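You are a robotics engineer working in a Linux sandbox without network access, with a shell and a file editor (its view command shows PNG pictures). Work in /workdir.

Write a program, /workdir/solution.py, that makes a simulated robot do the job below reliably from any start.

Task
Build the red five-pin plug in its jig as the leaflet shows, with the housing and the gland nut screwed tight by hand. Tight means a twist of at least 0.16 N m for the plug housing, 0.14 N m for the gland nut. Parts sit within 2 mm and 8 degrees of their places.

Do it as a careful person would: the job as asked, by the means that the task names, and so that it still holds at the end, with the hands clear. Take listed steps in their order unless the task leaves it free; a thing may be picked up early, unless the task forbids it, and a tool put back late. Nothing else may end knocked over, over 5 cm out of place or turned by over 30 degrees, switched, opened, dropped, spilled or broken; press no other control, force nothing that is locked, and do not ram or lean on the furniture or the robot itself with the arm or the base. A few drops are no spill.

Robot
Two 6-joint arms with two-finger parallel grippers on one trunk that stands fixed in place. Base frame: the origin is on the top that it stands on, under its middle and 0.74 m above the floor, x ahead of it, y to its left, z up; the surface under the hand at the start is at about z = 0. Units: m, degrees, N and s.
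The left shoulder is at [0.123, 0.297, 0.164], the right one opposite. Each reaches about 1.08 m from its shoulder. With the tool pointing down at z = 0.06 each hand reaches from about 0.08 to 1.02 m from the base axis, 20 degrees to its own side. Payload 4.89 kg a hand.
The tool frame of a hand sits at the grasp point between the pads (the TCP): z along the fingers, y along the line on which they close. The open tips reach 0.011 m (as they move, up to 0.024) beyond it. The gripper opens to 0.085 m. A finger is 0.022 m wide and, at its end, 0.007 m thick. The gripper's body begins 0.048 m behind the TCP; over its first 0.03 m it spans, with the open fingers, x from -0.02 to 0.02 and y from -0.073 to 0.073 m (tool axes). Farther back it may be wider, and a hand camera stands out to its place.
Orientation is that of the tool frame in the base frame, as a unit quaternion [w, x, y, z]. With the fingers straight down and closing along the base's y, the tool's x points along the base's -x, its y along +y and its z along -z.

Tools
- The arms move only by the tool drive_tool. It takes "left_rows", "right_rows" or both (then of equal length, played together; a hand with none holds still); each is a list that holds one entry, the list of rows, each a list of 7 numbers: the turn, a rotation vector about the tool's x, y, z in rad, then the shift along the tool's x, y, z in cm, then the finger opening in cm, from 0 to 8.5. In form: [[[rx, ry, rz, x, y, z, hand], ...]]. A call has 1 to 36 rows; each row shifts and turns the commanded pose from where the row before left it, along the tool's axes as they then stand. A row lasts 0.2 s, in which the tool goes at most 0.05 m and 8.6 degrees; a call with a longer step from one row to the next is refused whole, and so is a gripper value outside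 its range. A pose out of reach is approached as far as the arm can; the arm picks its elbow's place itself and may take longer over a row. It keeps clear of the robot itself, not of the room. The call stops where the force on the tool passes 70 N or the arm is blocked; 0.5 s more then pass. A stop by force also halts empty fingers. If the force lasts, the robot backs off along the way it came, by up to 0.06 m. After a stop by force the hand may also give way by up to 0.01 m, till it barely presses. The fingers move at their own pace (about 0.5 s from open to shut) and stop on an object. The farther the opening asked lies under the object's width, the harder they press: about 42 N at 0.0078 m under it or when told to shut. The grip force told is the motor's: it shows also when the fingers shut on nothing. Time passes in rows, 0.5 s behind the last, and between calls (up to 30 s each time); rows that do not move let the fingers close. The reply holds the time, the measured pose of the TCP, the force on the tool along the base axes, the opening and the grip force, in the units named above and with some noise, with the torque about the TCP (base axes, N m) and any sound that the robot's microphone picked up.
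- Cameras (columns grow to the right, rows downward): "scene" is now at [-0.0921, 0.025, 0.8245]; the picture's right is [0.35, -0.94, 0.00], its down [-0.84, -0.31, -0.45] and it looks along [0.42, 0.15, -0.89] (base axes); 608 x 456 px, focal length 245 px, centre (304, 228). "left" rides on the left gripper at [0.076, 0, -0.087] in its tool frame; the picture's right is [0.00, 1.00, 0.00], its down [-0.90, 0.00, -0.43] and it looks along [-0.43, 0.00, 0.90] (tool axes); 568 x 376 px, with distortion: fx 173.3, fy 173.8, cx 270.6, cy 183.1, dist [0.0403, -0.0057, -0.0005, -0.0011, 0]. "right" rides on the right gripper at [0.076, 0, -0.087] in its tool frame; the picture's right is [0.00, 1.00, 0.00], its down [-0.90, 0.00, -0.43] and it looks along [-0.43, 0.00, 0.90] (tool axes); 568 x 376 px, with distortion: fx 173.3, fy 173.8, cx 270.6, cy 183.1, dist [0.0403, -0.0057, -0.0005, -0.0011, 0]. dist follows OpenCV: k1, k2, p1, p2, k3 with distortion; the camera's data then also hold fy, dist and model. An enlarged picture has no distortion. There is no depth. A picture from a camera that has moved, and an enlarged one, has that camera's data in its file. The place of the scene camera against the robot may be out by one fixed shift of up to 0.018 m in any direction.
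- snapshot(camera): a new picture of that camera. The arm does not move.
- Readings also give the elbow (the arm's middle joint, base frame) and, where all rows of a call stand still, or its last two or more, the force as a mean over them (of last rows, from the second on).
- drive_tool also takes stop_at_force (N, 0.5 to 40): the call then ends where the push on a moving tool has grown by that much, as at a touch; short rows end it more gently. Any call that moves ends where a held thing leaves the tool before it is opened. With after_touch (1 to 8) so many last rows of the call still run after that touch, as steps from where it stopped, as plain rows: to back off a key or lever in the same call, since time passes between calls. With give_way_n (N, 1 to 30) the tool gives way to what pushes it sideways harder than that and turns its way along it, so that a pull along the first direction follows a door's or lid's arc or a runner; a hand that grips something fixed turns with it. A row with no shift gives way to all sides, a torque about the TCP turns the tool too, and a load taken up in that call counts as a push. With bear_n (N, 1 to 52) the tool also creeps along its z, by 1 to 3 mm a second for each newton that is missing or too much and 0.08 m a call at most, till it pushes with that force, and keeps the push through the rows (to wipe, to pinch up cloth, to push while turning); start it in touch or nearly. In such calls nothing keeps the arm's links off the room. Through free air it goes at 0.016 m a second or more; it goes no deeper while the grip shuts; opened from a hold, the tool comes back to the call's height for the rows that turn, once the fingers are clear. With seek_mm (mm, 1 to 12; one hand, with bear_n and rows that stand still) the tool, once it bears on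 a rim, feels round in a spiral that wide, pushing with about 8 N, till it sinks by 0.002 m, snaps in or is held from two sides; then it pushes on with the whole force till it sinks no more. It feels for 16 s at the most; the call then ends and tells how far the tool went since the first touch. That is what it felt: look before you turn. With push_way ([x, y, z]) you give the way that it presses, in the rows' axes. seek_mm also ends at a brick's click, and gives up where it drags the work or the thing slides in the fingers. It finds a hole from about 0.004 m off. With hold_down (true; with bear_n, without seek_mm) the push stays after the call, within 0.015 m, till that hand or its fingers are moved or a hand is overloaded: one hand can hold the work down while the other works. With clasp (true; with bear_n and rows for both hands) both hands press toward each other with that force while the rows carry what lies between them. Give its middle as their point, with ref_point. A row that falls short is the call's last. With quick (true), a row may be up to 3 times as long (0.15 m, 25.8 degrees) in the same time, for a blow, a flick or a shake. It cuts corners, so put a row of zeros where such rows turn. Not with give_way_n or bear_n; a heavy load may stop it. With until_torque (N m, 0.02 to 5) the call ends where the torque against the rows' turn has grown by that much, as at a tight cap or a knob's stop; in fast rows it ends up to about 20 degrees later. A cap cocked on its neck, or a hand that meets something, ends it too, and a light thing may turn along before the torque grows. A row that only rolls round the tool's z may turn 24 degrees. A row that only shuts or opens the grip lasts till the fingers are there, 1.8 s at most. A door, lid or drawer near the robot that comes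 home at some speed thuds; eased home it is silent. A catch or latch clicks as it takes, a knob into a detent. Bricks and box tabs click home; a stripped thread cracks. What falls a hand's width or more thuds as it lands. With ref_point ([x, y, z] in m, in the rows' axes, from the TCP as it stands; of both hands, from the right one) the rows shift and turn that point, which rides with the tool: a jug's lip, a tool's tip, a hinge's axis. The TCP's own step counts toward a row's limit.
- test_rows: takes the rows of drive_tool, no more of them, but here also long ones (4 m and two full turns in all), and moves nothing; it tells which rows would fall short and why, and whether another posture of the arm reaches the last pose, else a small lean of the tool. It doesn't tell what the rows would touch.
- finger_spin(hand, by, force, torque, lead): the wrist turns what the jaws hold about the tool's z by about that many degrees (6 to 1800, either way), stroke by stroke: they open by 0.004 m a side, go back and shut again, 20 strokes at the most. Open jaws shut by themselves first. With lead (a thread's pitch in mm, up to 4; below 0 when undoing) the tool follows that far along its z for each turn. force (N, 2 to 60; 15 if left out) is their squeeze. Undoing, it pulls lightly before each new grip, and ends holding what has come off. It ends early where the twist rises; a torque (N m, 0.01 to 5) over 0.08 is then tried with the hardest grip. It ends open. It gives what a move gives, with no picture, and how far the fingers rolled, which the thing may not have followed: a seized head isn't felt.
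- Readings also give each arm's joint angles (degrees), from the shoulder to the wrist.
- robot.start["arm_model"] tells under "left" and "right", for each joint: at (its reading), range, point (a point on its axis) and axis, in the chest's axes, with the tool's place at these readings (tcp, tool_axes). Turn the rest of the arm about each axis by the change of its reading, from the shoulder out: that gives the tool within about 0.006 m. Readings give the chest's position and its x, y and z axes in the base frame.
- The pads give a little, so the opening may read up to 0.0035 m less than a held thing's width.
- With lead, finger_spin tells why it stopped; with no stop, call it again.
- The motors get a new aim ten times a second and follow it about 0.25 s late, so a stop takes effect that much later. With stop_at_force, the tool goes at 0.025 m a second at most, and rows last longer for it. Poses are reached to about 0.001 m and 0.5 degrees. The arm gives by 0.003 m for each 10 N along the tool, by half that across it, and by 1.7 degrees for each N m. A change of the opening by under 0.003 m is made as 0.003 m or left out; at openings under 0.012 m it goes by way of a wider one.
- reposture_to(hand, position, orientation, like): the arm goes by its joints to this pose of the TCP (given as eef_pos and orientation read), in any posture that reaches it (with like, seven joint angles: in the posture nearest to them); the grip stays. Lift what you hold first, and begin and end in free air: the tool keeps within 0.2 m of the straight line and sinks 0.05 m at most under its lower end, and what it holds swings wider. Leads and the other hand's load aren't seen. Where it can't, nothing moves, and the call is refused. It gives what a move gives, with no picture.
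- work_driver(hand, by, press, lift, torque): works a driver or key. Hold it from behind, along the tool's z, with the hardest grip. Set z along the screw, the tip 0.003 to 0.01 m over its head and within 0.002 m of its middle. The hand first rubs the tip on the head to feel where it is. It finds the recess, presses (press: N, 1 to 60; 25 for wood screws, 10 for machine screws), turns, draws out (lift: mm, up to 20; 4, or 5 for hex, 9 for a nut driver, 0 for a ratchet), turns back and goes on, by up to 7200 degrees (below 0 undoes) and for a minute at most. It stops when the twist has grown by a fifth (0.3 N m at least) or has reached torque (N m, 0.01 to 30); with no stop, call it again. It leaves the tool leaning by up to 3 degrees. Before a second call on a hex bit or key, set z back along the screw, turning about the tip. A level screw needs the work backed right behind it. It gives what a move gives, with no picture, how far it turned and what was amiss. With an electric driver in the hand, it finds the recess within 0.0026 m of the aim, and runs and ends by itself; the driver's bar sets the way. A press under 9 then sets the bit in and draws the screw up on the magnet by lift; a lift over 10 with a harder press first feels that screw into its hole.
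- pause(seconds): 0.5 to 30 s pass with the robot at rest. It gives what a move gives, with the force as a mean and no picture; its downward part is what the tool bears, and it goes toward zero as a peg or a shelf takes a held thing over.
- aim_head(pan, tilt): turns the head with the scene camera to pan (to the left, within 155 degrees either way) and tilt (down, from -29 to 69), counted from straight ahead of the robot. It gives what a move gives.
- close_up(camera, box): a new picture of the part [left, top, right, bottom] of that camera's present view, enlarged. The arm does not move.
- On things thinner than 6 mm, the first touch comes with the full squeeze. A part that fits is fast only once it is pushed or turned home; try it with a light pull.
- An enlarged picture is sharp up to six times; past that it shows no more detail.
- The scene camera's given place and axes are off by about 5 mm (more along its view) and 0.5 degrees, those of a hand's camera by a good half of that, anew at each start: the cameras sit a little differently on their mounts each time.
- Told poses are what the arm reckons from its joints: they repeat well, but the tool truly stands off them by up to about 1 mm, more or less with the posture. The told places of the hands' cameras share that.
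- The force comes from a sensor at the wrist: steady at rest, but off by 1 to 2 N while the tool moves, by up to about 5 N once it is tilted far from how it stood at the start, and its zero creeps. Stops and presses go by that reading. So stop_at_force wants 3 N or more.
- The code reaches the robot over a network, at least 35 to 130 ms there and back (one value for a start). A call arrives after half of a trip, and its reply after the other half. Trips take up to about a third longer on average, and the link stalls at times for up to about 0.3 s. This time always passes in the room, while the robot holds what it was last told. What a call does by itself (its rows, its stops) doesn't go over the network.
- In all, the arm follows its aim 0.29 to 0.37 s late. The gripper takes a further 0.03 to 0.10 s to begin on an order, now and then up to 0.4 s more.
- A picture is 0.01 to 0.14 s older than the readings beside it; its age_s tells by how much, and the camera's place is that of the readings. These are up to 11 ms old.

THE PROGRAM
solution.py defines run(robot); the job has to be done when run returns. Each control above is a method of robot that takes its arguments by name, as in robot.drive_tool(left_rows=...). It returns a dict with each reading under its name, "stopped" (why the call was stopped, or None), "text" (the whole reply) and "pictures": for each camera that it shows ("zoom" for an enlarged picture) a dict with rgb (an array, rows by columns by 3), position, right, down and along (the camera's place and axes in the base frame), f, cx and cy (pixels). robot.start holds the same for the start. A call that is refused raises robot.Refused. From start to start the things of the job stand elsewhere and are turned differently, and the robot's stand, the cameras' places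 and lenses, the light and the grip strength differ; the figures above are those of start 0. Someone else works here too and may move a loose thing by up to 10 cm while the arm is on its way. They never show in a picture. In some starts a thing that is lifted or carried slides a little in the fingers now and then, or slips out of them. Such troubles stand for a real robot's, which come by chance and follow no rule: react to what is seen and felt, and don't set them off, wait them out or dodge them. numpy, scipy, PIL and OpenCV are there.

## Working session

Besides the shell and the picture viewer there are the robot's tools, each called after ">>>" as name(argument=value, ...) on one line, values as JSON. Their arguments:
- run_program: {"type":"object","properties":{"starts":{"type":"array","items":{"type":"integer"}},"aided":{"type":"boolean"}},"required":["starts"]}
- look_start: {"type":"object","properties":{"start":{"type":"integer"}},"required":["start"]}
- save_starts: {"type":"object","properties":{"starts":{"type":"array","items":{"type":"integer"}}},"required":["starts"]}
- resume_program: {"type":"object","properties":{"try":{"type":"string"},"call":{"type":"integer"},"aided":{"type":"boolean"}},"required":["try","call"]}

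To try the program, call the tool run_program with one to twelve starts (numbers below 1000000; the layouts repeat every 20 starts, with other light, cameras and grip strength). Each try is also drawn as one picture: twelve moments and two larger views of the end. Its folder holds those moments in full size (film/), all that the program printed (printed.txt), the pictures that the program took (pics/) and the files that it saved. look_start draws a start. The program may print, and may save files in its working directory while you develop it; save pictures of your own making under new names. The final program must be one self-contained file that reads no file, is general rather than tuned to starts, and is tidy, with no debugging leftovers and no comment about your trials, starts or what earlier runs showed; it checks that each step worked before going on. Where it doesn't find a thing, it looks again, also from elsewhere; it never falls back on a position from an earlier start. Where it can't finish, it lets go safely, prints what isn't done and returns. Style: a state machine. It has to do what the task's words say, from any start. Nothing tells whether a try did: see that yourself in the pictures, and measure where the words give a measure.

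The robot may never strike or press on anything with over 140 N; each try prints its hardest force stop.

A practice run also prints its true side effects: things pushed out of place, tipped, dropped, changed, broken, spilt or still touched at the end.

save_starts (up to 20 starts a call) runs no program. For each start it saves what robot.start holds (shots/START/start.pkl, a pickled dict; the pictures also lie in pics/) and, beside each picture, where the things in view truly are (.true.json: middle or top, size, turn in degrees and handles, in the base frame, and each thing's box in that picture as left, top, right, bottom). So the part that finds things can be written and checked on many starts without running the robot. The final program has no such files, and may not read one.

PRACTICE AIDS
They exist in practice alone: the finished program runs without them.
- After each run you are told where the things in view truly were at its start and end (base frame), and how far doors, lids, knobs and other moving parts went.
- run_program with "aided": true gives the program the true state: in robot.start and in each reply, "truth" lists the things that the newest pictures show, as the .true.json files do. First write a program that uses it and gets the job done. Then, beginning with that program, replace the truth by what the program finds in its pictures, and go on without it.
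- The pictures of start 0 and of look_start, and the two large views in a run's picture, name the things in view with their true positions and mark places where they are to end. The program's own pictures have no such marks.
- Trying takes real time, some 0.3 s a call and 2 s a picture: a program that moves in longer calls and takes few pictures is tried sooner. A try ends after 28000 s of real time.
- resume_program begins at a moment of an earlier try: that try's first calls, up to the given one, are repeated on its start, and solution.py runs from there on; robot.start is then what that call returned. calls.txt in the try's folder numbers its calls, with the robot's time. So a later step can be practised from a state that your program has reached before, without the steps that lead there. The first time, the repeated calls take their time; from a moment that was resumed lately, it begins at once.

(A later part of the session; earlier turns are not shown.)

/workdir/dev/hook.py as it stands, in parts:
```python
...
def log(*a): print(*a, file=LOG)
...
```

>>> run_program(starts=[0,3,13,15], aided=true)

```text
start 0: the program ran to its end; ended at 239 s after 276 calls; force stops 0; side effects: none; picture: runs/019_start0/film.png
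truly, at the start (base frame, m): plug shroud middle [0.316, 0.352, 0.031], turned -99.0 degrees; pin retainer middle [0.373, -0.035, 0.01], turned -78.0 degrees; gasket middle [0.234, 0.367, 0.007], turned -99.0 degrees; cable seal middle [0.386, -0.099, 0.013], turned -78.0 degrees; clamp ring middle [0.397, -0.149, 0.01], turned -78.0 degrees; plug housing middle [0.329, 0.436, 0.036], turned -99.0 degrees; gland nut middle [0.248, 0.453, 0.017], turned -99.0 degrees; five-pin plug leaflet middle [0.588, 0.102, 0.133], turned -94.0 degrees; gland tray middle [0.384, -0.089, 0.007], turned -78.0 degrees; housing tray middle [0.282, 0.401, 0.007], turned -99.0 degrees
truly, at the end (base frame, m): plug shroud middle [0.298, 0.15, 0.039], turned -90.0 degrees; pin retainer middle [0.373, -0.035, 0.01], turned -78.0 degrees; gasket middle [0.271, 0.356, 0.007], turned -21.0 degrees; cable seal middle [0.386, -0.099, 0.013], turned -78.0 degrees; clamp ring middle [0.397, -0.149, 0.01], turned -78.0 degrees; thick earth pin middle [0.135, 0.109, 0.038], turned -76.0 degrees; thin pin middle [0.12, 0.167, 0.038], turned -76.0 degrees; thin pin middle [0.128, 0.138, 0.038], turned -76.0 degrees; thin pin middle [0.143, 0.08, 0.038], turned -76.0 degrees; thin pin middle [0.15, 0.05, 0.038], turned -76.0 degrees; plug housing middle [0.329, 0.436, 0.036], turned -99.0 degrees; gland nut middle [0.248, 0.453, 0.017], turned -99.0 degrees; housing tray middle [0.282, 0.401, 0.007], turned -99.0 degrees; pin holder middle [0.135, 0.109, 0.014], turned -76.0 degrees; scorched tier middle [0.38, -0.39, 0.021], turned -90.0 degrees; gland tray middle [0.384, -0.089, 0.007], turned -78.0 degrees
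Stopped: too many tries to pick it up. Not done: gasket, earth pin, thin pin, thin pin, thin pin, thin pin, retainer, housing, cable seal, clamp ring, gland nut.
real 403 s, pictures 32

start 3: the program ran to its end; ended at 761 s after 361 calls; force stops 1, the hardest at 70 N; side effects: none; picture: runs/019_start3/film.png
truly, at the start (base frame, m): plug shroud middle [0.315, 0.295, 0.031], turned -77.0 degrees; pin retainer middle [0.316, -0.045, 0.01], turned -88.0 degrees; gasket middle [0.235, 0.276, 0.007], turned -77.0 degrees; cable seal middle [0.319, -0.11, 0.013], turned -88.0 degrees; clamp ring middle [0.321, -0.162, 0.01], turned -88.0 degrees; plug housing middle [0.295, 0.377, 0.036], turned -77.0 degrees; gland nut middle [0.214, 0.361, 0.017], turned -77.0 degrees; five-pin plug leaflet middle [0.512, 0.086, 0.133], turned -91.0 degrees; housing tray middle [0.266, 0.327, 0.007], turned -77.0 degrees; gland tray middle [0.318, -0.1, 0.007], turned -88.0 degrees
truly, at the end (base frame, m): plug shroud middle [0.198, 0.1, 0.039], turned -89.0 degrees; pin retainer middle [0.2, 0.1, 0.071], turned -89.0 degrees; gasket middle [0.2, 0.1, 0.052], turned -96.0 degrees; cable seal middle [0.2, 0.1, 0.118], turned -75.0 degrees; clamp ring middle [0.199, 0.1, 0.124], turned -83.0 degrees; plug housing middle [0.2, 0.1, 0.087], turned -76.0 degrees; gland nut middle [0.2, 0.1, 0.123], turned -59.0 degrees; scorched tier middle [0.28, -0.44, 0.021], turned -90.0 degrees; housing tray middle [0.266, 0.327, 0.007], turned -77.0 degrees; gland tray middle [0.318, -0.1, 0.007], turned -88.0 degrees; tower lid middle [0.175, -0.44, 0.007], turned -90.0 degrees; socket tier middle [0.28, -0.54, 0.021], turned -90.0 degrees; pin holder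 middle [0.122, -0.093, 0.014], turned -68.0 degrees; charger tier middle [0.175, -0.54, 0.015], turned -90.0 degrees
gasket: slipped out of the fingers
The plug is built.
real 1360 s, pictures 67

start 13: the program ran to its end; ended at 637 s after 289 calls; force stops 0; side effects: none; picture: runs/019_start13/film.png
truly, at the start (base frame, m): plug shroud middle [0.209, 0.165, 0.031], turned -77.0 degrees; pin retainer middle [0.335, -0.145, 0.01], turned -90.0 degrees; gasket middle [0.128, 0.147, 0.007], turned -77.0 degrees; cable seal middle [0.335, -0.21, 0.013], turned -90.0 degrees; clamp ring middle [0.335, -0.262, 0.01], turned -90.0 degrees; plug housing middle [0.19, 0.247, 0.036], turned -77.0 degrees; gland nut middle [0.109, 0.232, 0.017], turned -77.0 degrees; five-pin plug leaflet middle [0.525, 0.047, 0.133], turned -96.0 degrees; scorched tier middle [0.33, -0.54, 0.021], turned -90.0 degrees; gland tray middle [0.335, -0.2, 0.007], turned -90.0 degrees; socket tier middle [0.33, -0.64, 0.021], turned -90.0 degrees; tower lid middle [0.225, -0.54, 0.007], turned -90.0 degrees; pin holder middle [0.223, -0.21, 0.014], turned -78.0 degrees; charger tier middle [0.225, -0.64, 0.015], turned -90.0 degrees; tower leaflet middle [0.564, -0.78, 0.133], turned -90.0 degrees
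truly, at the end (base frame, m): plug shroud middle [0.248, 0.0, 0.039], turned -91.0 degrees; pin retainer middle [0.25, 0.0, 0.071], turned -90.0 degrees; gasket middle [0.25, 0.0, 0.052], turned -78.0 degrees; cable seal middle [0.25, 0.0, 0.118], turned -89.0 degrees; clamp ring middle [0.25, 0.0, 0.124], turned -89.0 degrees; plug housing middle [0.25, 0.0, 0.087], turned -79.0 degrees; gland nut middle [0.25, 0.0, 0.123], turned -16.0 degrees; scorched tier middle [0.33, -0.54, 0.021], turned -90.0 degrees; gland tray middle [0.335, -0.2, 0.007], turned -90.0 degrees; pin holder middle [0.223, -0.21, 0.014], turned -78.0 degrees; tower lid middle [0.225, -0.54, 0.007], turned -90.0 degrees; socket tier middle [0.33, -0.64, 0.021], turned -90.0 degrees; housing tray middle [0.16, 0.197, 0.007], turned -77.0 degrees; charger tier middle [0.225, -0.64, 0.015], turned -90.0 degrees; electric cross screwdriver middle [0.289, 0.77, 0.159], turned -90.0 degrees
The plug is built.
real 1180 s, pictures 57

start 15: the program ran to its end; ended at 246 s after 140 calls; force stops 0; side effects: none; picture: runs/019_start15/film.png
truly, at the start (base frame, m): plug shroud middle [0.203, 0.131, 0.031], turned -99.0 degrees; pin retainer middle [0.269, -0.214, 0.01], turned -95.0 degrees; gasket middle [0.122, 0.146, 0.007], turned -99.0 degrees; cable seal middle [0.263, -0.278, 0.013], turned -95.0 degrees; clamp ring middle [0.259, -0.33, 0.01], turned -95.0 degrees; plug housing middle [0.216, 0.215, 0.036], turned -99.0 degrees; gland nut middle [0.136, 0.232, 0.017], turned -99.0 degrees; five-pin plug leaflet middle [0.463, 0.055, 0.133], turned -94.0 degrees; scorched tier middle [0.28, -0.59, 0.021], turned -90.0 degrees; tower leaflet middle [0.514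, -0.83, 0.133], turned -90.0 degrees; socket tier middle [0.28, -0.69, 0.021], turned -90.0 degrees; tower lid middle [0.175, -0.59, 0.007], turned -90.0 degrees; charger tier middle [0.175, -0.69, 0.015], turned -90.0 degrees; gland tray middle [0.264, -0.269, 0.007], turned -95.0 degrees
truly, at the end (base frame, m): plug shroud middle [0.198, -0.05, 0.039], turned -90.0 degrees; pin retainer middle [0.269, -0.214, 0.01], turned -95.0 degrees; gasket middle [0.121, 0.138, 0.007], turned -102.0 degrees; cable seal middle [0.263, -0.278, 0.013], turned -95.0 degrees; clamp ring middle [0.259, -0.33, 0.01], turned -95.0 degrees; thin pin middle [0.147, -0.292, 0.038], turned -76.0 degrees; gland nut middle [0.136, 0.231, 0.017], turned -99.0 degrees; housing tray middle [0.17, 0.18, 0.007], turned -99.0 degrees; five-pin plug leaflet middle [0.463, 0.055, 0.133], turned -94.0 degrees; scorched tier middle [0.28, -0.59, 0.021], turned -90.0 degrees; gland tray middle [0.264, -0.269, 0.007], turned -95.0 degrees; tower lid middle [0.175, -0.59, 0.007], turned -90.0 degrees; pin holder middle [0.133, -0.234, 0.014], turned -76.0 degrees; socket tier middle [0.28, -0.69, 0.021], turned -90.0 degrees; charger tier middle [0.175, -0.69, 0.015], turned -90.0 degrees
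truly, parts that move: way bar (green end pushed in: it drives in; red: o slides from -5 (shut) to 5 (open) mm: 5 at the start, 5 to 5 on the way, 5 at the end
Stopped: too many tries to pick it up. Not done: gasket, earth pin, thin pin, thin pin, thin pin, thin pin, retainer, housing, cable seal, clamp ring, gland nut.
real 371 s, pictures 29
```

```bash
cd /workdir; cat > lg.sh <<'E'
#!/bin/sh
# lg.sh run from to [n]
sed -n "/$2/,/$3/p" /workdir/runs/$1*/log.txt | grep -v "tier\|tower\|tray\|holder\|leaflet\|screwdr" | sed 's/ real.*//; s/; the commanded.*//; s/.s line, as far.*//; s/^ *//; s/ Tz -*0.0[0-9]*//' | cut -c1-${5:-150} | head -${4:-60}
E
chmod +x lg.sh; ./lg.sh 019_start0 '^SEARCH .gasket' GIVE 50; echo; ./lg.sh 019_start15 '^SEARCH .gasket' GIVE 30
```

```text
SEARCH [gasket] #73
APPROACH [gasket] #73
#74 test eft hand would fall short: row 6, 7, 8, 9 (row 6: the arm would meet the robot's body; short by 0.008 m and 0.0 degrees; another posture of t
#75 test left hand would fall short: row 8, 9 (row 8: the arm would meet the robot's body; short by 0.052 m and 0.0 degrees; another posture of the ar
#76 test eft hand would fall short: row 6, 7, 8, 9 (row 6: the arm would meet the robot's body; short by 0.011 m and 0.0 degrees; another posture of t
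#77 test left hand would fall short: row 8 (row 8: the arm would meet the robot's body; short by 0.037 m and 0.0 degrees; another posture of the arm r
plan left heading 0 lean 15
#79 125s drive l [235.  392.4 100. ] gap 85.3 F [-1.3, -0.1, -0.1]  
picture p021 at [232.5 367.3   6.9]
seen gasket 2.17 [234.1 366.8   4. ] yaw 0.0 tilt 0.0
PICK [gasket] #80
#81 127s drive l [236.7 391.9 100.1] gap 19.1 F [-1.5, -0.2, 0.0]  
#82 131s drive l [236.7 392.2  33.3] gap 19.1 F [-1.2, -0.3, 0.3]  
#83 132s drive l [237.6 392.4  35.5] gap 0.0 F [-0.9, 0.1, 6.6]  
#84 134s drive l [237.6 392.4  35.7] gap 20.0 F [-1.3, -0.4, -0.6]  
#85 135s drive l [236.3 391.9 100.1] gap 20.0 F [-1.2, -0.1, -0.2]  
APPROACH [gasket] #85
#86 test eft hand would fall short: row 6, 7, 8, 9 (row 6: the arm would meet the robot's body; short by 0.016 m and 0.0 degrees; another posture of t
#87 test eft hand would fall short: row 6, 7, 8, 9 (row 6: the arm would meet the robot's body; short by 0.006 m and 0.0 degrees; another posture of t
#88 test eft hand would fall short: row 6, 7, 8, 9 (row 6: the arm would meet the robot's body; short by 0.005 m and 0.0 degrees; another posture of t
#89 test left hand would fall short: row 8 (row 8: the arm would meet the robot's body; short by 0.037 m and 0.0 degrees; another posture of the arm r
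#90 test left hand would fall short: row 7, 8, 9 (row 7: the arm would meet the robot's body; short by 0.008 m and 0.0 degrees; another posture of the
#91 test left hand would fall short: row 8 (row 8: the arm would meet the robot's body; short by 0.036 m and 0.0 degrees; another posture of the arm r
plan left heading 0 lean 15
#93 137s drive l [236.3 391.9 100. ] gap 84.7 F [-1.4, -0.2, -0.4]  
picture p022 at [234.1 366.8   6.9]
TRUE gasket [240. 365.   7.] yaw -87.0 tilt 0 [0.004, 0.01]
seen gasket 2.09 [239.7 364.9   4. ] yaw 0.0 tilt 0.0
APPROACH [gasket] #94
#95 test eft hand would fall short: row 6, 7, 8, 9 (row 6: the arm would meet the robot's body; short by 0.014 m and 0.0 degrees; another posture of t
#96 test eft hand would fall short: row 6, 7, 8, 9 (row 6: the arm would meet the robot's body; short by 0.008 m and 0.0 degrees; another posture of t
#97 test eft hand would fall short: row 6, 7, 8, 9 (row 6: the arm would meet the robot's body; short by 0.011 m and 0.0 degrees; another posture of t
#98 test left hand would fall short: row 7, 8, 9 (row 7: the arm would meet the robot's body; short by 0.011 m and 0.0 degrees; another posture of the
#99 test eft hand would fall short: row 6, 7, 8, 9 (row 6: the arm would meet the robot's body; short by 0.006 m and 0.0 degrees; another posture of t
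#100 test left hand would fall short: row 8 (row 8: the arm would meet the robot's body; short by 0.033 m and 0.0 degrees; another posture of the arm 
#101 test left hand would fall short: row 7, 8, 9 (row 7: the arm would meet the robot's body; short by 0.011 m and 0.0 degrees; another posture of th
#102 test left hand would fall short: row 8 (row 8: the arm would meet the robot's body; short by 0.033 m and 0.0 degrees; another posture of the arm 
plan left heading 0 lean 15
#104 140s drive l [242.6 390.   99.9] gap 84.7 F [-1.9, -0.4, -0.2]  
picture p023 at [239.7 364.9   6.9]
seen gasket 2.16 [240. 365.   4.] yaw 0.0 tilt 0.0
PICK [gasket] #105
#106 143s drive l [242.6 390.   99.8] gap 19.7 F [-1.8, -0.2, -0.2]  
#107 147s drive l [242.6 390.1  33. ] gap 19.7 F [-1.3, -0.5, 0.5]  
#108 148s drive l [242.7 390.1  33.2] gap 2.9 F [-1.1, -0.2, 1.0]  
#109 149s drive l [242.7 390.1  33.2] gap 20.0 F [-1.1, 0.0, 0.0]  
#110 150s drive l [242.3 389.9 100. ] gap 20.0 F [-1.6, 0.0, -0.9]  
APPROACH [gasket] #110
#111 test eft hand would fall short: row 6, 7, 8, 9 (row 6: the arm would meet the robot's body; short by 0.014 m and 0.0 degrees; another posture of 
#112 test eft hand would fall short: row 6, 7, 8, 9 (row 6: the arm would meet the robot's body; short by 0.008 m and 0.0 degrees; another posture of 

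SEARCH [gasket] #73
APPROACH [gasket] #73
plan left heading 0 lean 0
#75 134s drive l [119.9 170.3 100.3] gap 85.3 F [-0.2, -0.2, -0.2]  
picture p021 at [121.  145.1   6.9]
seen gasket 1.90 [121.4 145.7   4. ] yaw 0.0 tilt 0.0
PICK [gasket] #76
#77 136s drive l [120.9 171.5 100.4] gap 19.5 F [-0.3, -0.1, -0.1]  
#78 141s drive l [120.9 170.9  31.1] gap 19.5 F [-0.4, -0.2, 0.2]  
#79 147s drive l [121.3 170.5  33.5] gap 0.0 F [-1.2, 0.1, 6.6]  
#80 148s drive l [121.3 170.5  33.5] gap 20.0 F [-0.4, -0.1, -0.3]  
#81 150s drive l [120.4 171.4 100.1] gap 20.0 F [-0.2, -0.4, -0.2]  
APPROACH [gasket] #81
plan left heading 0 lean 0
#83 152s drive l [120.4 171.3 100. ] gap 85.3 F [-0.3, -0.1, -0.4]  
picture p022 at [121.4 145.7   6.9]
TRUE gasket [120. 145.   7.] yaw -102.0 tilt 0 [0.004, 0.01]
seen gasket 1.90 [120.  144.6   4. ] yaw 0.0 tilt 0.0
PICK [gasket] #84
#85 154s drive l [119.4 170.  100. ] gap 19.2 F [-0.3, -0.1, -0.8]  
#86 158s drive l [119.7 169.7  31.6] gap 19.2 F [-0.4, -0.3, 0.4]  
#87 159s drive l [119.8 169.4  33.6] gap 0.0 F [-1.6, 0.8, 6.9]  
#88 161s drive l [119.8 169.4  33.6] gap 20.0 F [-0.9, 0.0, 0.4]  
#89 162s drive l [119.  170.1 100.3] gap 20.0 F [-0.7, 0.0, 0.1]  
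APPROACH [gasket] #89
plan left heading 0 lean 0
#91 165s drive l [119.1 170.  100.3] gap 85.3 F [-0.8, -0.1, -0.3]  
picture p023 at [120.  144.6   6.9]
TRUE gasket [121. 144.   7.] yaw -100.0 tilt 0 [0.004, 0.01]
TRUE gland nut [136. 231.  17.] yaw -99.0 tilt 0 [0.004, 0.029]
```

```bash
cd /workdir; ./lg.sh 019_start3 '^SEARCH .gasket' 'gasket: fitted' 120 | grep -v "test "; grep -n "70 N\|too large\|blocked" runs/019_start3/log.txt | cut -c1-250
```

```text
SEARCH [gasket] #79
APPROACH [gasket] #79
plan left heading 15 lean 0
#86 148s drive l [240.2 251.9 100.8] gap 84.9 F [1.1, -0.8, -0.3]  
picture p021 at [234.1 276.6   6.9]
seen gasket 1.88 [234.5 276.5   4. ] yaw 0.0 tilt 0.0
PICK [gasket] #87
#88 150s drive l [241.1 252.4 100.7] gap 19.5 F [0.6, -0.4, 0.5]  
#89 155s drive l [240.8 251.9  31.4] gap 19.5 F [0.4, 0.0, 0.2]  
#90 156s drive l [241.2 251.6  33.6] gap 0.0 F [-1.8, 0.3, 8.7]  
#91 158s drive l [241.2 251.7  33.7] gap 20.1 F [0.2, 0.4, 0.0]  
#92 160s drive l [240.  252.4 100.2] gap 20.1 F [-0.1, -0.2, -0.1]  
APPROACH [gasket] #92
plan left heading 15 lean 0
#99 162s drive l [240.1 252.4 100.2] gap 85.2 F [0.0, -0.1, 0.2]  
picture p022 at [234.5 276.5   6.9]
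TRUE gasket [234. 278.   7.] yaw -77.0 tilt 0 [0.004, 0.01]
seen gasket 1.87 [234.1 278.2   4. ] yaw 0.0 tilt 0.0
PICK [gasket] #100
#101 164s drive l [240.  253.7 100.1] gap 19.2 F [0.7, -0.6, -0.4]  
#102 169s drive l [240.1 253.6  31.6] gap 19.2 F [0.3, -0.1, 0.6]  
#103 170s drive l [240.4 253.5  33.5] gap 0.0 F [-0.1, 0.0, 7.2]  
#104 172s drive l [240.4 253.6  33.6] gap 20.1 F [1.1, -0.3, 0.2]  
#105 173s drive l [239.7 253.6 100.5] gap 20.1 F [0.3, -0.1, 0.6]  
APPROACH [gasket] #105
plan left heading 15 lean 0
#112 176s drive l [239.8 253.6 100.6] gap 85.2 F [0.1, -0.1, 0.5]  
picture p023 at [234.1 278.2   6.9]
TRUE gasket [234. 279.   7.] yaw -77.0 tilt 0 [0.004, 0.01]
seen gasket 1.96 [233.5 279.4   4. ] yaw 0.0 tilt 0.0
PICK [gasket] #113
#114 178s drive l [239.8 255.1 100.5] gap 19.2 F [0.0, -0.2, -0.5]  
#115 182s drive l [239.5 254.7  33.1] gap 19.2 F [0.0, 0.1, -0.2]  
#116 184s drive l [239.6 254.8  33.6] gap 0.0 F [-0.8, -1.0, 3.8]  
#117 185s drive l [239.6 254.8  32.6] gap 20.1 F [0.2, -0.3, 0.7]  
#118 186s drive l [239.  255.5 101.9] gap 20.1 F [0.0, 0.2, 0.1]  
APPROACH [gasket] #118
plan left heading 30 lean 0
#128 190s drive l [246.8 257.6 100.1] gap 84.9 F [0.0, -0.5, 0.1]  
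picture p024 at [233.5 279.4   6.9]
TRUE gasket [234. 276.   7.] yaw -76.0 tilt 0 [0.004, 0.01]
seen gasket 1.87 [233.8 276.2   4. ] yaw 0.0 tilt 0.0
PICK [gasket] #129
#130 192s drive l [247.1 253.3 100.2] gap 19.5 F [-0.9, -0.4, -0.1]  
#131 196s drive l [247.4 253.8  31.1] gap 19.5 F [0.3, -0.3, -0.5]  
#132 198s drive l [247.4 253.7  31.3] gap 5.1 F [0.5, -0.5, 1.8]  
CARRY [gasket] #132
#134 199s drive l [247.8 254.1  33.6] gap 0.0 F [0.0, -0.6, 3.1] stopped in row 2 (left hand): the force on the tool passed its limit at 70 N (the rea
LOST [gasket] #134
>> gasket: slipped out of the fingers
SEARCH [gasket] #134
#136 203s drive l [285.2 275.5 309.4] gap 85.2 F [0.2, -0.4, -0.3]  ['stops so far: 1, the hardest at 70 N']
picture p025 at [235.1 276.1   0. ]
seen gasket 2.66 [233.8 276.7   4. ] yaw 0.0 tilt 0.0
seen gland nut 2.69 [213.9 361.8   4. ] yaw 0.0 tilt 0.0
seen housing 2.26 [294.6 378.    4. ] yaw 0.0 tilt 0.0
APPROACH [gasket] #137
plan left heading 15 lean 0
#144 211s drive l [240.  252.   99.4] gap 85.2 F [0.1, 0.4, 1.0]  ['stops so far: 1, the hardest at 70 N']
picture p026 at [233.8 276.7   6.9]
seen gasket 1.90 [234.2 276.5   4. ] yaw 0.0 tilt 0.0
PICK [gasket] #145
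#146 214s drive l [241.  252.3  99.4] gap 19.2 F [0.3, 0.2, 0.0]  ['stops so far: 1, the hardest at 70 N']
#147 218s drive l [240.9 252.   30.7] gap 19.2 F [0.1, 0.2, 0.2]  ['stops so far: 1, the hardest at 70 N']
#148 219s drive l [240.9 252.   30.6] gap 5.7 F [0.3, 0.2, 0.1]  ['stops so far: 1, the hardest at 70 N']
CARRY [gasket] #148
#150 223s drive l [200.2  74.7 111. ] gap 5.7 F [0.3, 0.3, 0.1]  ['stops so far: 1, the hardest at 70 N']
LINE_UP [gasket] #150
picture p027 at [200.2 100.   86.8]
TRUE gasket [201. 100.  89.] yaw -94.0 tilt 1 [0.085, 0.092]
fit gasket [2, 1, 3, 1.5, 3, 0] moved [1.  0.7 0.5] -> [201.2 100.7  84.4] yaw -15.0 tilt 0.6 support 0.58
fit gasket [6, 1.5, 9, 3, 14, 0] moved [1.  0.8 0.5] -> [201.3 100.8  84.4] yaw -15.0 tilt 0.5 support 0.58
INSERT [gasket] #151
#152 225s drive l [199.3  74.4  94.4] gap 5.7 F [0.5, -1.0, 0.4]  ['stops so far: 1, the hardest at 70 N']
#153 226s drive l [199.3  74.4  88.8] gap 5.7 F [0.6, 0.3, 0.4] stopped in row 5 (left hand): TOUCH; 
RELEASE [gasket] #153
#154 228s drive l [199.1  74.2  90. ] gap 5.7 F [-0.2, 0.0, -0.3]  ['stops so far: 1, the hardest at 70 N']
#155 229s drive l [199.1  74.3  90. ] gap 14.7 F [-0.5, 0.0, -0.1]  ['stops so far: 1, the hardest at 70 N']
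#156 230s drive l [199.   74.5 109.6] gap 14.7 F [0.5, 0.2, -0.4]  ['stops so far: 1, the hardest at 70 N']
INSPECT [gasket] #156
#157 231s drive l [200.4  99.8 109.4] gap 85.2 F [0.6, -0.4, 0.1]  ['stops so far: 1, the hardest at 70 N']
picture p028 at [200.5 100.2  52.3]
TRUE gasket [201.  99.  52.] yaw -97.0 tilt 0 [0.049, 0.055]
fit gasket [1, 1, 8, 6, 6, 0] moved [ 0.5 -0.4 -0.2] -> [201.   99.7  48.3] yaw -179.0 tilt 0.5 support 0.63
fit gasket [1.5, 1.5, 0, 0, 0, 0] moved [ 0.5 -0.4  0. ] -> [201.   99.7  48.5] yaw -179.0 tilt 0.0 support 0.61
>> gasket: fitted
187:   #134 199s drive l [247.8 254.1  33.6] gap 0.0 F [0.0, -0.6, 3.1] Tz 0.02 stopped in row 2 (left hand): the force on the tool passed its limit at 70 N (the readings are from after the stop); the commanded pose is now the mea ['stops so far: 1, 
191:   #136 203s drive l [285.2 275.5 309.4] gap 85.2 F [0.2, -0.4, -0.3] Tz 0.0  ['stops so far: 1, the hardest at 70 N']
203:   #144 211s drive l [240.  252.   99.4] gap 85.2 F [0.1, 0.4, 1.0] Tz 0.0  ['stops so far: 1, the hardest at 70 N']
207:   #146 214s drive l [241.  252.3  99.4] gap 19.2 F [0.3, 0.2, 0.0] Tz 0.01  ['stops so far: 1, the hardest at 70 N']
208:   #147 218s drive l [240.9 252.   30.7] gap 19.2 F [0.1, 0.2, 0.2] Tz 0.0  ['stops so far: 1, the hardest at 70 N']
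209:   #148 219s drive l [240.9 252.   30.6] gap 5.7 F [0.3, 0.2, 0.1] Tz 0.01  ['stops so far: 1, the hardest at 70 N']
211:   #150 223s drive l [200.2  74.7 111. ] gap 5.7 F [0.3, 0.3, 0.1] Tz 0.0  ['stops so far: 1, the hardest at 70 N']
218:   #152 225s drive l [199.3  74.4  94.4] gap 5.7 F [0.5, -1.0, 0.4] Tz 0.01  ['stops so far: 1, the hardest at 70 N']
219:   #153 226s drive l [199.3  74.4  88.8] gap 5.7 F [0.6, 0.3, 0.4] Tz 0.02 stopped in row 5 (left hand): TOUCH; 's line, as far along as the tool got ['stops so far: 1, the hardest at 70 N']
221:   #154 228s drive l [199.1  74.2  90. ] gap 5.7 F [-0.2, 0.0, -0.3] Tz 0.01  ['stops so far: 1, the hardest at 70 N']
222:   #155 229s drive l [199.1  74.3  90. ] gap 14.7 F [-0.5, 0.0, -0.1] Tz 0.01  ['stops so far: 1, the hardest at 70 N']
223:   #156 230s drive l [199.   74.5 109.6] gap 14.7 F [0.5, 0.2, -0.4] Tz 0.0  ['stops so far: 1, the hardest at 70 N']
225:   #157 231s drive l [200.4  99.8 109.4] gap 85.2 F [0.6, -0.4, 0.1] Tz 0.01  ['stops so far: 1, the hardest at 70 N']
232:   #160 236s drive l [360.1 359.3 310.1] gap 85.2 F [0.5, -0.1, 0.8] Tz 0.02  ['stops so far: 1, the hardest at 70 N']
240:   #168 242s drive l [238.  359.7 287. ] gap 85.2 F [0.0, 0.1, 0.6] Tz 0.04  ['stops so far: 1, the hardest at 70 N']
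243:   #170 250s drive l [339.8 479.6 331.2] gap 85.2 F [0.5, -0.8, 0.9] Tz -0.01  ['stops so far: 1, the hardest at 70 N']
244:   #172 253s drive r [359.9 -69.9 309.7] gap 85.2 F [1.0, -0.5, 0.5] Tz 0.01  ['stops so far: 1, the hardest at 70 N']
249:   #175 261s drive r [160.  -70.5 309. ] gap 85.2 F [1.1, 0.4, 0.2] Tz 0.0  ['stops so far: 1, the hardest at 70 N']
257:   #177 268s drive r [ 339.2 -280.   329.8] gap 85.2 F [0.3, 0.2, 0.2] Tz -0.01  ['stops so far: 1, the hardest at 70 N']
258:   #179 271s drive l [335.1 402.7 310.6] gap 85.2 F [0.6, -0.6, 0.3] Tz 0.0  ['stops so far: 1, the hardest at 70 N']
266:   #186 278s drive l [174.  470.9 287.5] gap 85.2 F [-0.2, -0.8, 0.5] Tz 0.04  ['stops so far: 1, the hardest at 70 N']
268:   #188 289s drive l [339.6 479.3 330.9] gap 85.2 F [0.2, -0.1, 1.1] Tz 0.03  ['stops so far: 1, the hardest at 70 N']
269:   #190 292s drive r [335.  -26.5 309.8] gap 85.2 F [1.0, 0.2, 0.7] Tz -0.01  ['stops so far: 1, the hardest at 70 N']
273:   #193 299s drive r [134.7 -27.  309.1] gap 85.2 F [1.1, 0.5, 0.1] Tz -0.01  ['stops so far: 1, the hardest at 70 N']
285:   #196 309s drive r [122.8 -94.  120.1] gap 85.2 F [1.3, 0.3, 0.6] Tz 0.0  ['stops so far: 1, the hardest at 70 N']
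293:   #198 312s drive r [122.6 -93.3 120.2] gap 24.3 F [1.4, 0.0, 0.6] Tz 0.0  ['stops so far: 1, the hardest at 70 N']
294:   #199 314s drive r [122.8 -93.2  86.8] gap 24.3 F [1.0, 0.7, 0.9] Tz 0.0  ['stops so far: 1, the hardest at 70 N']
295:   #200 316s drive r [122.8 -93.2  86.8] gap 11.1 F [0.7, 0.5, 1.2] Tz -0.01  ['stops so far: 1, the hardest at 70 N']
297:   #202 319s drive r [187.1  99.4 167.2] gap 11.1 F [1.4, -0.1, 0.1] Tz -0.01  ['stops so far: 1, the hardest at 70 N']
304:   #204 321s drive r [188.2  99.1 149.8] gap 11.1 F [0.9, 0.2, 0.3] Tz -0.01  ['stops so far: 1, the hardest at 70 N']
305:   #205 327s drive r [187.8  99.5  98.7] gap 11.1 F [1.4, 0.5, 1.2] Tz 0.0 stopped in row 23 (right hand): TOUCH; 's line, as far along as the tool got ['stops so far: 1, the hardest at 70 N']
307:   #206 328s drive r [187.8  99.5  98.6] gap 24.3 F [1.7, -0.1, 0.6] Tz -0.01  ['stops so far: 1, the hardest at 70 N']
308:   #207 329s drive r [187.9  98.7 127.1] gap 24.3 F [1.0, 0.0, 0.6] Tz -0.02  ['stops so far: 1, the hardest at 70 N']
310:   #208 330s drive r [187.7  99.2 127.3] gap 85.2 F [0.9, -0.3, 0.7] Tz -0.02  ['stops so far: 1, the hardest at 70 N']
319:   #211 334s drive r [ 99.4 -37.7 121. ] gap 85.2 F [0.4, 0.0, 0.7] Tz 0.0  ['stops so far: 1, the hardest at 70 N']
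324:   #213 336s drive r [ 99.3 -37.8 121. ] gap 22.8 F [0.4, 0.1, 0.6] Tz 0.0  ['stops so far: 1, the hardest at 70 N']
325:   #214 339s drive r [ 99.7 -37.8  87.5] gap 22.8 F [0.9, 0.3, 0.8] Tz 0.01  ['stops so far: 1, the hardest at 70 N']
326:   #215 340s drive r [ 99.7 -37.8  87.5] gap 8.7 F [1.0, 0.4, 0.9] Tz 0.01  ['stops so far: 1, the hardest at 70 N']
328:   #217 343s drive r [211.3  92.1 186.2] gap 8.7 F [0.8, -0.4, 0.5] Tz 0.0  ['stops so far: 1, the hardest at 70 N']
335:   #219 345s drive r [211.5  91.6 169.6] gap 8.7 F [0.8, 0.2, 0.3] Tz 0.01  ['stops so far: 1, the hardest at 70 N']
336:   #220 348s drive r [211.2  92.3 146.5] gap 8.7 F [0.1, 0.4, 0.0] Tz -0.01 stopped in row 12 (right hand): TOUCH; 's line, as far along as the tool got ['stops so far: 1, the hardest at 70 N']
337:   #221 369s drive r [211.9  93.2  99.4] gap 8.4 F [-3.1, -0.4, 9.1] Tz -0.01  ['the right tool went since the first touch: [0.0002, 0.0006, -0.0002]', 'stops so far: 1, the hardest at 70 N']
339:   #222 371s drive r [211.7  93.1  99.3] gap 21.3 F [0.5, -0.2, 0.4] Tz -0.03  ['stops so far: 1, the hardest at 70 N']
340:   #223 372s drive r [212.6  93.  124.4] gap 21.3 F [0.8, 0.1, 0.2] Tz -0.04  ['stops so far: 1, the hardest at 70 N']
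342:   #224 373s drive r [211.5  92.8 124.8] gap 85.2 F [1.0, 0.4, 0.2] Tz -0.02  ['stops so far: 1, the hardest at 70 N']
352:   #227 376s drive r [110.  -65.1 120.9] gap 85.2 F [0.9, 0.0, 0.5] Tz 0.0  ['stops so far: 1, the hardest at 70 N']
357:   #229 379s drive r [110.1 -65.  120.9] gap 22.5 F [0.4, 0.0, 0.7] Tz 0.0  ['stops so far: 1, the hardest at 70 N']
358:   #230 381s drive r [110.2 -64.8  87.1] gap 22.5 F [0.5, 0.2, 0.7] Tz 0.01  ['stops so far: 1, the hardest at 70 N']
359:   #231 382s drive r [110.2 -64.8  87.2] gap 8.7 F [0.7, 0.4, 1.0] Tz 0.01  ['stops so far: 1, the hardest at 70 N']
361:   #233 386s drive r [210.4 107.7 185.7] gap 8.7 F [0.8, -0.1, -0.2] Tz -0.02  ['stops so far: 1, the hardest at 70 N']
368:   #235 388s drive r [210.5 107.9 169.5] gap 8.7 F [0.3, -0.5, 0.6] Tz 0.0  ['stops so far: 1, the hardest at 70 N']
369:   #236 393s drive r [210.6 107.9 110.3] gap 8.7 F [0.7, 0.0, 0.6] Tz 0.0  ['stops so far: 1, the hardest at 70 N']
371:   #237 395s drive r [210.6 107.9 110.2] gap 21.9 F [0.6, -0.1, 0.8] Tz 0.0  ['stops so far: 1, the hardest at 70 N']
372:   #238 396s drive r [210.6 108.  127.8] gap 21.9 F [0.5, -0.3, 0.4] Tz -0.01  ['stops so far: 1, the hardest at 70 N']
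374:   #239 397s drive r [210.7 108.2 128.1] gap 85.2 F [0.6, 0.0, 0.3] Tz -0.02  ['stops so far: 1, the hardest at 70 N']
386:   #242 401s drive r [ 133.1 -120.   120.8] gap 85.2 F [0.6, 0.7, 0.6] Tz 0.0  ['stops so far: 1, the hardest at 70 N']
391:   #244 403s drive r [ 132.9 -119.9  120.8] gap 22.5 F [0.5, 0.6, 0.4] Tz 0.0  ['stops so far: 1, the hardest at 70 N']
392:   #245 406s drive r [ 132.8 -120.1   87.2] gap 22.5 F [0.6, -0.2, 0.9] Tz -0.01  ['stops so far: 1, the hardest at 70 N']
393:   #246 407s drive r [ 132.8 -120.    87.2] gap 8.7 F [0.4, -0.1, 1.3] Tz -0.01  ['stops so far: 1, the hardest at 70 N']
395:   #248 410s drive r [195.8  87.2 186.3] gap 8.7 F [0.8, -0.3, 0.5] Tz -0.03  ['stops so far: 1, the hardest at 70 N']
402:   #250 412s drive r [196.4  87.1 169.1] gap 8.7 F [0.2, 0.5, 0.3] Tz 0.02  ['stops so far: 1, the hardest at 70 N']
403:   #251 418s drive r [196.   87.5 109.9] gap 8.7 F [0.5, 0.2, 0.4] Tz 0.01  ['stops so far: 1, the hardest at 70 N']
405:   #252 419s drive r [196.   87.5 109.8] gap 21.9 F [0.5, 0.1, 0.4] Tz 0.0  ['stops so far: 1, the hardest at 70 N']
406:   #253 420s drive r [195.9  87.5 127.4] gap 21.9 F [0.5, 0.1, 0.4] Tz -0.02  ['stops so far: 1, the hardest at 70 N']
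408:   #254 422s drive r [196.3  87.8 127.9] gap 85.2 F [0.4, 0.2, 0.3] Tz -0.02  ['stops so far: 1, the hardest at 70 N']
417:   #257 425s drive r [ 144.1 -148.   120.4] gap 85.2 F [0.5, 0.9, 0.7] Tz 0.0  ['stops so far: 1, the hardest at 70 N']
421:   #259 428s drive r [ 144.2 -148.   120.5] gap 22.5 F [0.7, 1.1, 0.6] Tz 0.01  ['stops so far: 1, the hardest at 70 N']
422:   #260 430s drive r [ 144.1 -147.5   87.4] gap 22.5 F [0.4, -0.4, 1.1] Tz 0.0  ['stops so far: 1, the hardest at 70 N']
423:   #261 431s drive r [ 144.1 -147.5   87.6] gap 8.7 F [0.7, -0.4, 1.2] Tz 0.01  ['stops so far: 1, the hardest at 70 N']
425:   #263 435s drive r [195.8 112.6 186.4] gap 8.7 F [0.5, -0.1, 0.1] Tz -0.02  ['stops so far: 1, the hardest at 70 N']
432:   #265 437s drive r [195.6 112.3 169.5] gap 8.7 F [0.3, -0.1, -0.1] Tz 0.01  ['stops so far: 1, the hardest at 70 N']
433:   #266 443s drive r [195.5 112.8 109.6] gap 8.7 F [0.2, 0.2, 0.0] Tz 0.02  ['stops so far: 1, the hardest at 70 N']
435:   #267 444s drive r [195.5 112.8 109.6] gap 21.9 F [0.2, 0.2, 0.3] Tz 0.02  ['stops so far: 1, the hardest at 70 N']
436:   #268 445s drive r [195.5 112.3 127.7] gap 21.9 F [0.8, -0.3, 0.2] Tz -0.02  ['stops so far: 1, the hardest at 70 N']
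438:   #269 446s drive r [195.7 112.7 127.9] gap 85.2 F [0.5, -0.1, 0.1] Tz -0.02  ['stops so far: 1, the hardest at 70 N']
447:   #272 450s drive r [316.1 -45.4 100.3] gap 85.2 F [0.0, -0.1, 0.0] Tz 0.01  ['stops so far: 1, the hardest at 70 N']
451:   #274 453s drive r [315.9 -44.6 100.5] gap 59.1 F [0.1, -0.4, 0.1] Tz 0.01  ['stops so far: 1, the hardest at 70 N']
452:   #275 457s drive r [316.1 -44.6  30.2] gap 59.1 F [0.1, 0.4, 0.5] Tz 0.0  ['stops so far: 1, the hardest at 70 N']
453:   #276 459s drive r [316.1 -44.6  30.2] gap 45.3 F [-0.4, 0.4, 0.4] Tz 0.0  ['stops so far: 1, the hardest at 70 N']
455:   #278 462s drive r [200.5 100.2 128.5] gap 45.3 F [0.6, -0.5, -0.5] Tz 0.0  ['stops so far: 1, the hardest at 70 N']
462:   #280 465s drive r [199.8 100.1 113.4] gap 45.3 F [0.7, 0.3, 0.3] Tz 0.0  ['stops so far: 1, the hardest at 70 N']
463:   #281 468s drive r [200.1  99.9  91. ] gap 45.3 F [0.7, -0.2, 0.9] Tz 0.02 stopped in row 10 (right hand): TOUCH; 's line, as far along as the tool got ['stops so far: 1, the hardest at 70 N']
465:   #282 469s drive r [200.   99.9  91. ] gap 57.9 F [0.6, -0.4, 0.4] Tz 0.02  ['stops so far: 1, the hardest at 70 N']
466:   #283 470s drive r [200.   99.9 127.5] gap 57.9 F [0.4, 0.0, -0.3] Tz -0.03  ['stops so far: 1, the hardest at 70 N']
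468:   #284 472s drive r [200.1  99.9 127.6] gap 85.2 F [0.5, 0.2, -0.1] Tz -0.02  ['stops so far: 1, the hardest at 70 N']
475:   #286 477s drive r [ 338.7 -280.1  329.8] gap 85.2 F [0.1, 0.1, 0.0] Tz -0.01  ['stops so far: 1, the hardest at 70 N']
476:   #288 480s drive l [359.9 359.5 311. ] gap 85.2 F [0.5, 0.2, 0.3] Tz 0.03  ['stops so far: 1, the hardest at 70 N']
482:   #291 484s drive l [294.3 377.  117.5] gap 85.2 F [0.8, -0.5, 0.6] Tz 0.02  ['stops so far: 1, the hardest at 70 N']
486:   #293 486s drive l [294.3 376.9 117.5] gap 71.1 F [0.8, -0.4, 0.7] Tz 0.03  ['stops so far: 1, the hardest at 70 N']
487:   #294 491s drive l [294.7 376.5  42.9] gap 71.1 F [0.1, 0.2, -0.1] Tz 0.04  ['stops so far: 1, the hardest at 70 N']
488:   #295 493s drive l [294.7 376.5  42.9] gap 56.1 F [-0.7, -0.1, 0.6] Tz 0.04  ['stops so far: 1, the hardest at 70 N']
490:   #297 498s drive l [200.6  99.2 140.9] gap 56.1 F [0.4, -0.2, -0.1] Tz 0.02  ['stops so far: 1, the hardest at 70 N']
497:   #299 500s drive l [200.8  99.1 126.1] gap 56.1 F [-0.3, 0.0, -0.5] Tz 0.03  ['stops so far: 1, the hardest at 70 N']
498:   #300 503s drive l [200.4  99.5 101.7] gap 56.1 F [-0.1, 0.9, -2.5] Tz 0.02 stopped in row 12 (left hand): TOUCH; 's line, as far along as the tool got ['stops so far: 1, the hardest at 70 N']
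500:   #301 504s drive l [200.3  99.4 103.2] gap 69.9 F [-0.2, -0.2, 0.1] Tz 0.03  ['stops so far: 1, the hardest at 70 N']
502:   #302 505s drive l [201.2  99.9 103. ] gap 69.9 F [-0.5, -0.4, -0.1] Tz 0.03  ['stops so far: 1, the hardest at 70 N']
503:   #303 506s drive l [201.5  99.7  99.1] gap 69.9 F [0.3, -0.5, 0.8] Tz 0.02  ['stops so far: 1, the hardest at 70 N']
504:   #304 557s finge l [199.9  99.8  94.1] gap 69.9 F [0.4, 0.1, 0.4] Tz 0.01 the twist at the wrist rose to the torque asked for ['stops so far: 1, the hardest at 70 N', 'fingers rolled: 687.0', 'strokes: 6']
505:   #305 558s drive l [200.1  99.9 162. ] gap 69.9 F [0.0, 0.3, 0.8] Tz 0.02  ['stops so far: 1, the hardest at 70 N']
507:   #306 562s drive l [200.5 100.2 162.4] gap 84.9 F [-0.8, 0.0, 0.7] Tz 0.0  ['stops so far: 1, the hardest at 70 N']
516:   #308 568s drive l [339.8 481.5 328.4] gap 84.9 F [0.1, 0.4, 0.5] Tz 0.01  ['stops so far: 1, the hardest at 70 N']
518:   #310 572s drive r [ 318.8 -110.9   99.2] gap 85.2 F [0.4, -0.1, 1.1] Tz 0.0  ['stops so far: 1, the hardest at 70 N']
522:   #312 574s drive r [ 318.7 -109.8   99.2] gap 34.5 F [0.9, -0.4, 1.3] Tz -0.01  ['stops so far: 1, the hardest at 70 N']
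523:   #313 578s drive r [ 318.4 -109.9   38. ] gap 34.5 F [0.3, -0.1, 0.9] Tz 0.0  ['stops so far: 1, the hardest at 70 N']
524:   #314 580s drive r [ 318.3 -110.    37.9] gap 20.4 F [0.8, 0.0, 0.6] Tz 0.01  ['stops so far: 1, the hardest at 70 N']
526:   #316 583s drive r [201.4 100.5 171.5] gap 20.4 F [0.8, -1.0, 0.5] Tz 0.0  ['stops so far: 1, the hardest at 70 N']
534:   #318 586s drive r [199.8  99.7 154.9] gap 20.4 F [0.6, -0.4, 0.8] Tz 0.0  ['stops so far: 1, the hardest at 70 N']
535:   #319 589s drive r [199.5  99.9 142.7] gap 20.4 F [0.8, -0.2, 1.6] Tz 0.01 stopped in row 7 (right hand): TOUCH; 's line, as far along as the tool got ['stops so far: 1, the hardest at 70 N']
537:   #320 590s drive r [199.5  99.9 142.7] gap 33.6 F [0.7, -0.2, 0.7] Tz 0.01  ['stops so far: 1, the hardest at 70 N']
538:   #321 591s drive r [199.6  99.8 171.2] gap 33.6 F [1.3, -0.7, -0.1] Tz -0.03  ['stops so far: 1, the hardest at 70 N']
540:   #322 592s drive r [200.4 100.6 171.2] gap 85.2 F [0.8, -0.6, -0.2] Tz -0.02  ['stops so far: 1, the hardest at 70 N']
549:   #325 598s drive r [ 320.7 -163.2   99.9] gap 85.2 F [0.5, -0.6, 0.8] Tz 0.01  ['stops so far: 1, the hardest at 70 N']
553:   #327 600s drive r [ 320.2 -162.2  100. ] gap 40.8 F [0.5, -0.8, 0.8] Tz 0.0  ['stops so far: 1, the hardest at 70 N']
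554:   #328 604s drive r [ 320.6 -162.    32.8] gap 40.8 F [0.6, -0.5, 0.8] Tz 0.0  ['stops so far: 1, the hardest at 70 N']
555:   #329 605s drive r [ 320.6 -162.    32.7] gap 26.7 F [0.2, -0.9, 0.8] Tz 0.0  ['stops so far: 1, the hardest at 70 N']
557:   #331 610s drive r [200.6 100.3 175. ] gap 26.7 F [0.9, -1.0, 0.8] Tz -0.01  ['stops so far: 1, the hardest at 70 N']
564:   #333 614s drive r [200.9 100.2 159.1] gap 26.7 F [1.2, -0.2, 1.0] Tz 0.0  ['stops so far: 1, the hardest at 70 N']
565:   #334 615s drive r [200.9 100.4 154. ] gap 26.7 F [0.6, -0.8, 0.9] Tz 0.0 stopped in row 5 (right hand): TOUCH; 's line, as far along as the tool got ['stops so far: 1, the hardest at 70 N']
566:   #335 633s drive r [200.  101.3 146.7] gap 26.7 F [2.6, -3.2, 8.3] Tz -0.01  ['the right tool went since the first touch: [-0.0011, 0.0008, 0.0]', 'stops so far: 1, the hardest at 70 N']
568:   #336 635s drive r [200.  101.2 146.6] gap 39.6 F [1.1, -0.6, 0.3] Tz 0.0  ['stops so far: 1, the hardest at 70 N']
569:   #337 636s drive r [199.6 100.8 171.5] gap 39.6 F [1.2, -0.6, 0.3] Tz -0.02  ['stops so far: 1, the hardest at 70 N']
571:   #338 637s drive r [199.6 100.8 171.6] gap 85.2 F [0.9, -0.5, -0.1] Tz -0.02  ['stops so far: 1, the hardest at 70 N']
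580:   #340 645s drive r [ 339.6 -279.3  329.5] gap 85.2 F [1.2, 0.0, 0.4] Tz -0.01  ['stops so far: 1, the hardest at 70 N']
583:   #343 650s drive l [215.6 360.7 100.1] gap 84.9 F [-0.6, 0.4, 0.8] Tz 0.03  ['stops so far: 1, the hardest at 70 N']
587:   #345 652s drive l [216.6 361.1 100.1] gap 50.7 F [-0.6, 0.5, 0.8] Tz 0.03  ['stops so far: 1, the hardest at 70 N']
588:   #346 656s drive l [216.8 361.2  36.7] gap 50.7 F [0.6, -0.8, 0.8] Tz 0.01  ['stops so far: 1, the hardest at 70 N']
589:   #347 658s drive l [216.8 361.2  36.6] gap 36.9 F [0.2, -0.8, 1.2] Tz 0.02  ['stops so far: 1, the hardest at 70 N']
591:   #349 664s drive l [202.8  99.4 182. ] gap 36.9 F [-0.1, 0.6, 0.2] Tz 0.04  ['stops so far: 1, the hardest at 70 N']
598:   #351 667s drive l [202.9  99.4 166.3] gap 36.9 F [0.5, -0.1, 0.0] Tz 0.02  ['stops so far: 1, the hardest at 70 N']
599:   #352 669s drive l [202.6  99.7 148.3] gap 36.9 F [-0.7, 0.3, 1.3] Tz 0.02 stopped in row 10 (left hand): TOUCH; 's line, as far along as the tool got ['stops so far: 1, the hardest at 70 N']
601:   #353 670s drive l [202.5  99.7 148.2] gap 49.5 F [0.2, 0.2, 0.4] Tz 0.03  ['stops so far: 1, the hardest at 70 N']
602:   #354 671s drive l [202.4  99.9 179.3] gap 49.5 F [-0.7, 0.2, -0.3] Tz 0.02  ['stops so far: 1, the hardest at 70 N']
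604:   #355 672s drive l [200.5 100.  179.1] gap 49.5 F [0.4, 0.2, 0.5] Tz 0.02  ['stops so far: 1, the hardest at 70 N']
605:   #356 675s drive l [200.8  99.6 146.2] gap 49.5 F [0.0, -0.1, 0.7] Tz 0.02  ['stops so far: 1, the hardest at 70 N']
606:   #357 751s finge l [200.6  98.9 141.2] gap 55.2 F [0.0, -0.4, 0.1] Tz 0.02 the twist at the wrist rose to the torque asked for ['stops so far: 1, the hardest at 70 N', 'fingers rolled: 1032.0', 'strokes: 8']
607:   #358 752s drive l [200.4  99.6 179.5] gap 50.4 F [0.5, -0.2, 0.2] Tz 0.01  ['stops so far: 1, the hardest at 70 N']
609:   #359 755s drive l [200.4  99.6 179.4] gap 85.2 F [-0.7, -0.3, 0.3] Tz 0.04  ['stops so far: 1, the hardest at 70 N']
618:   #361 761s drive l [339.9 480.8 329.6] gap 85.2 F [-0.5, -0.5, 0.0] Tz 0.02  ['stops so far: 1, the hardest at 70 N']
```

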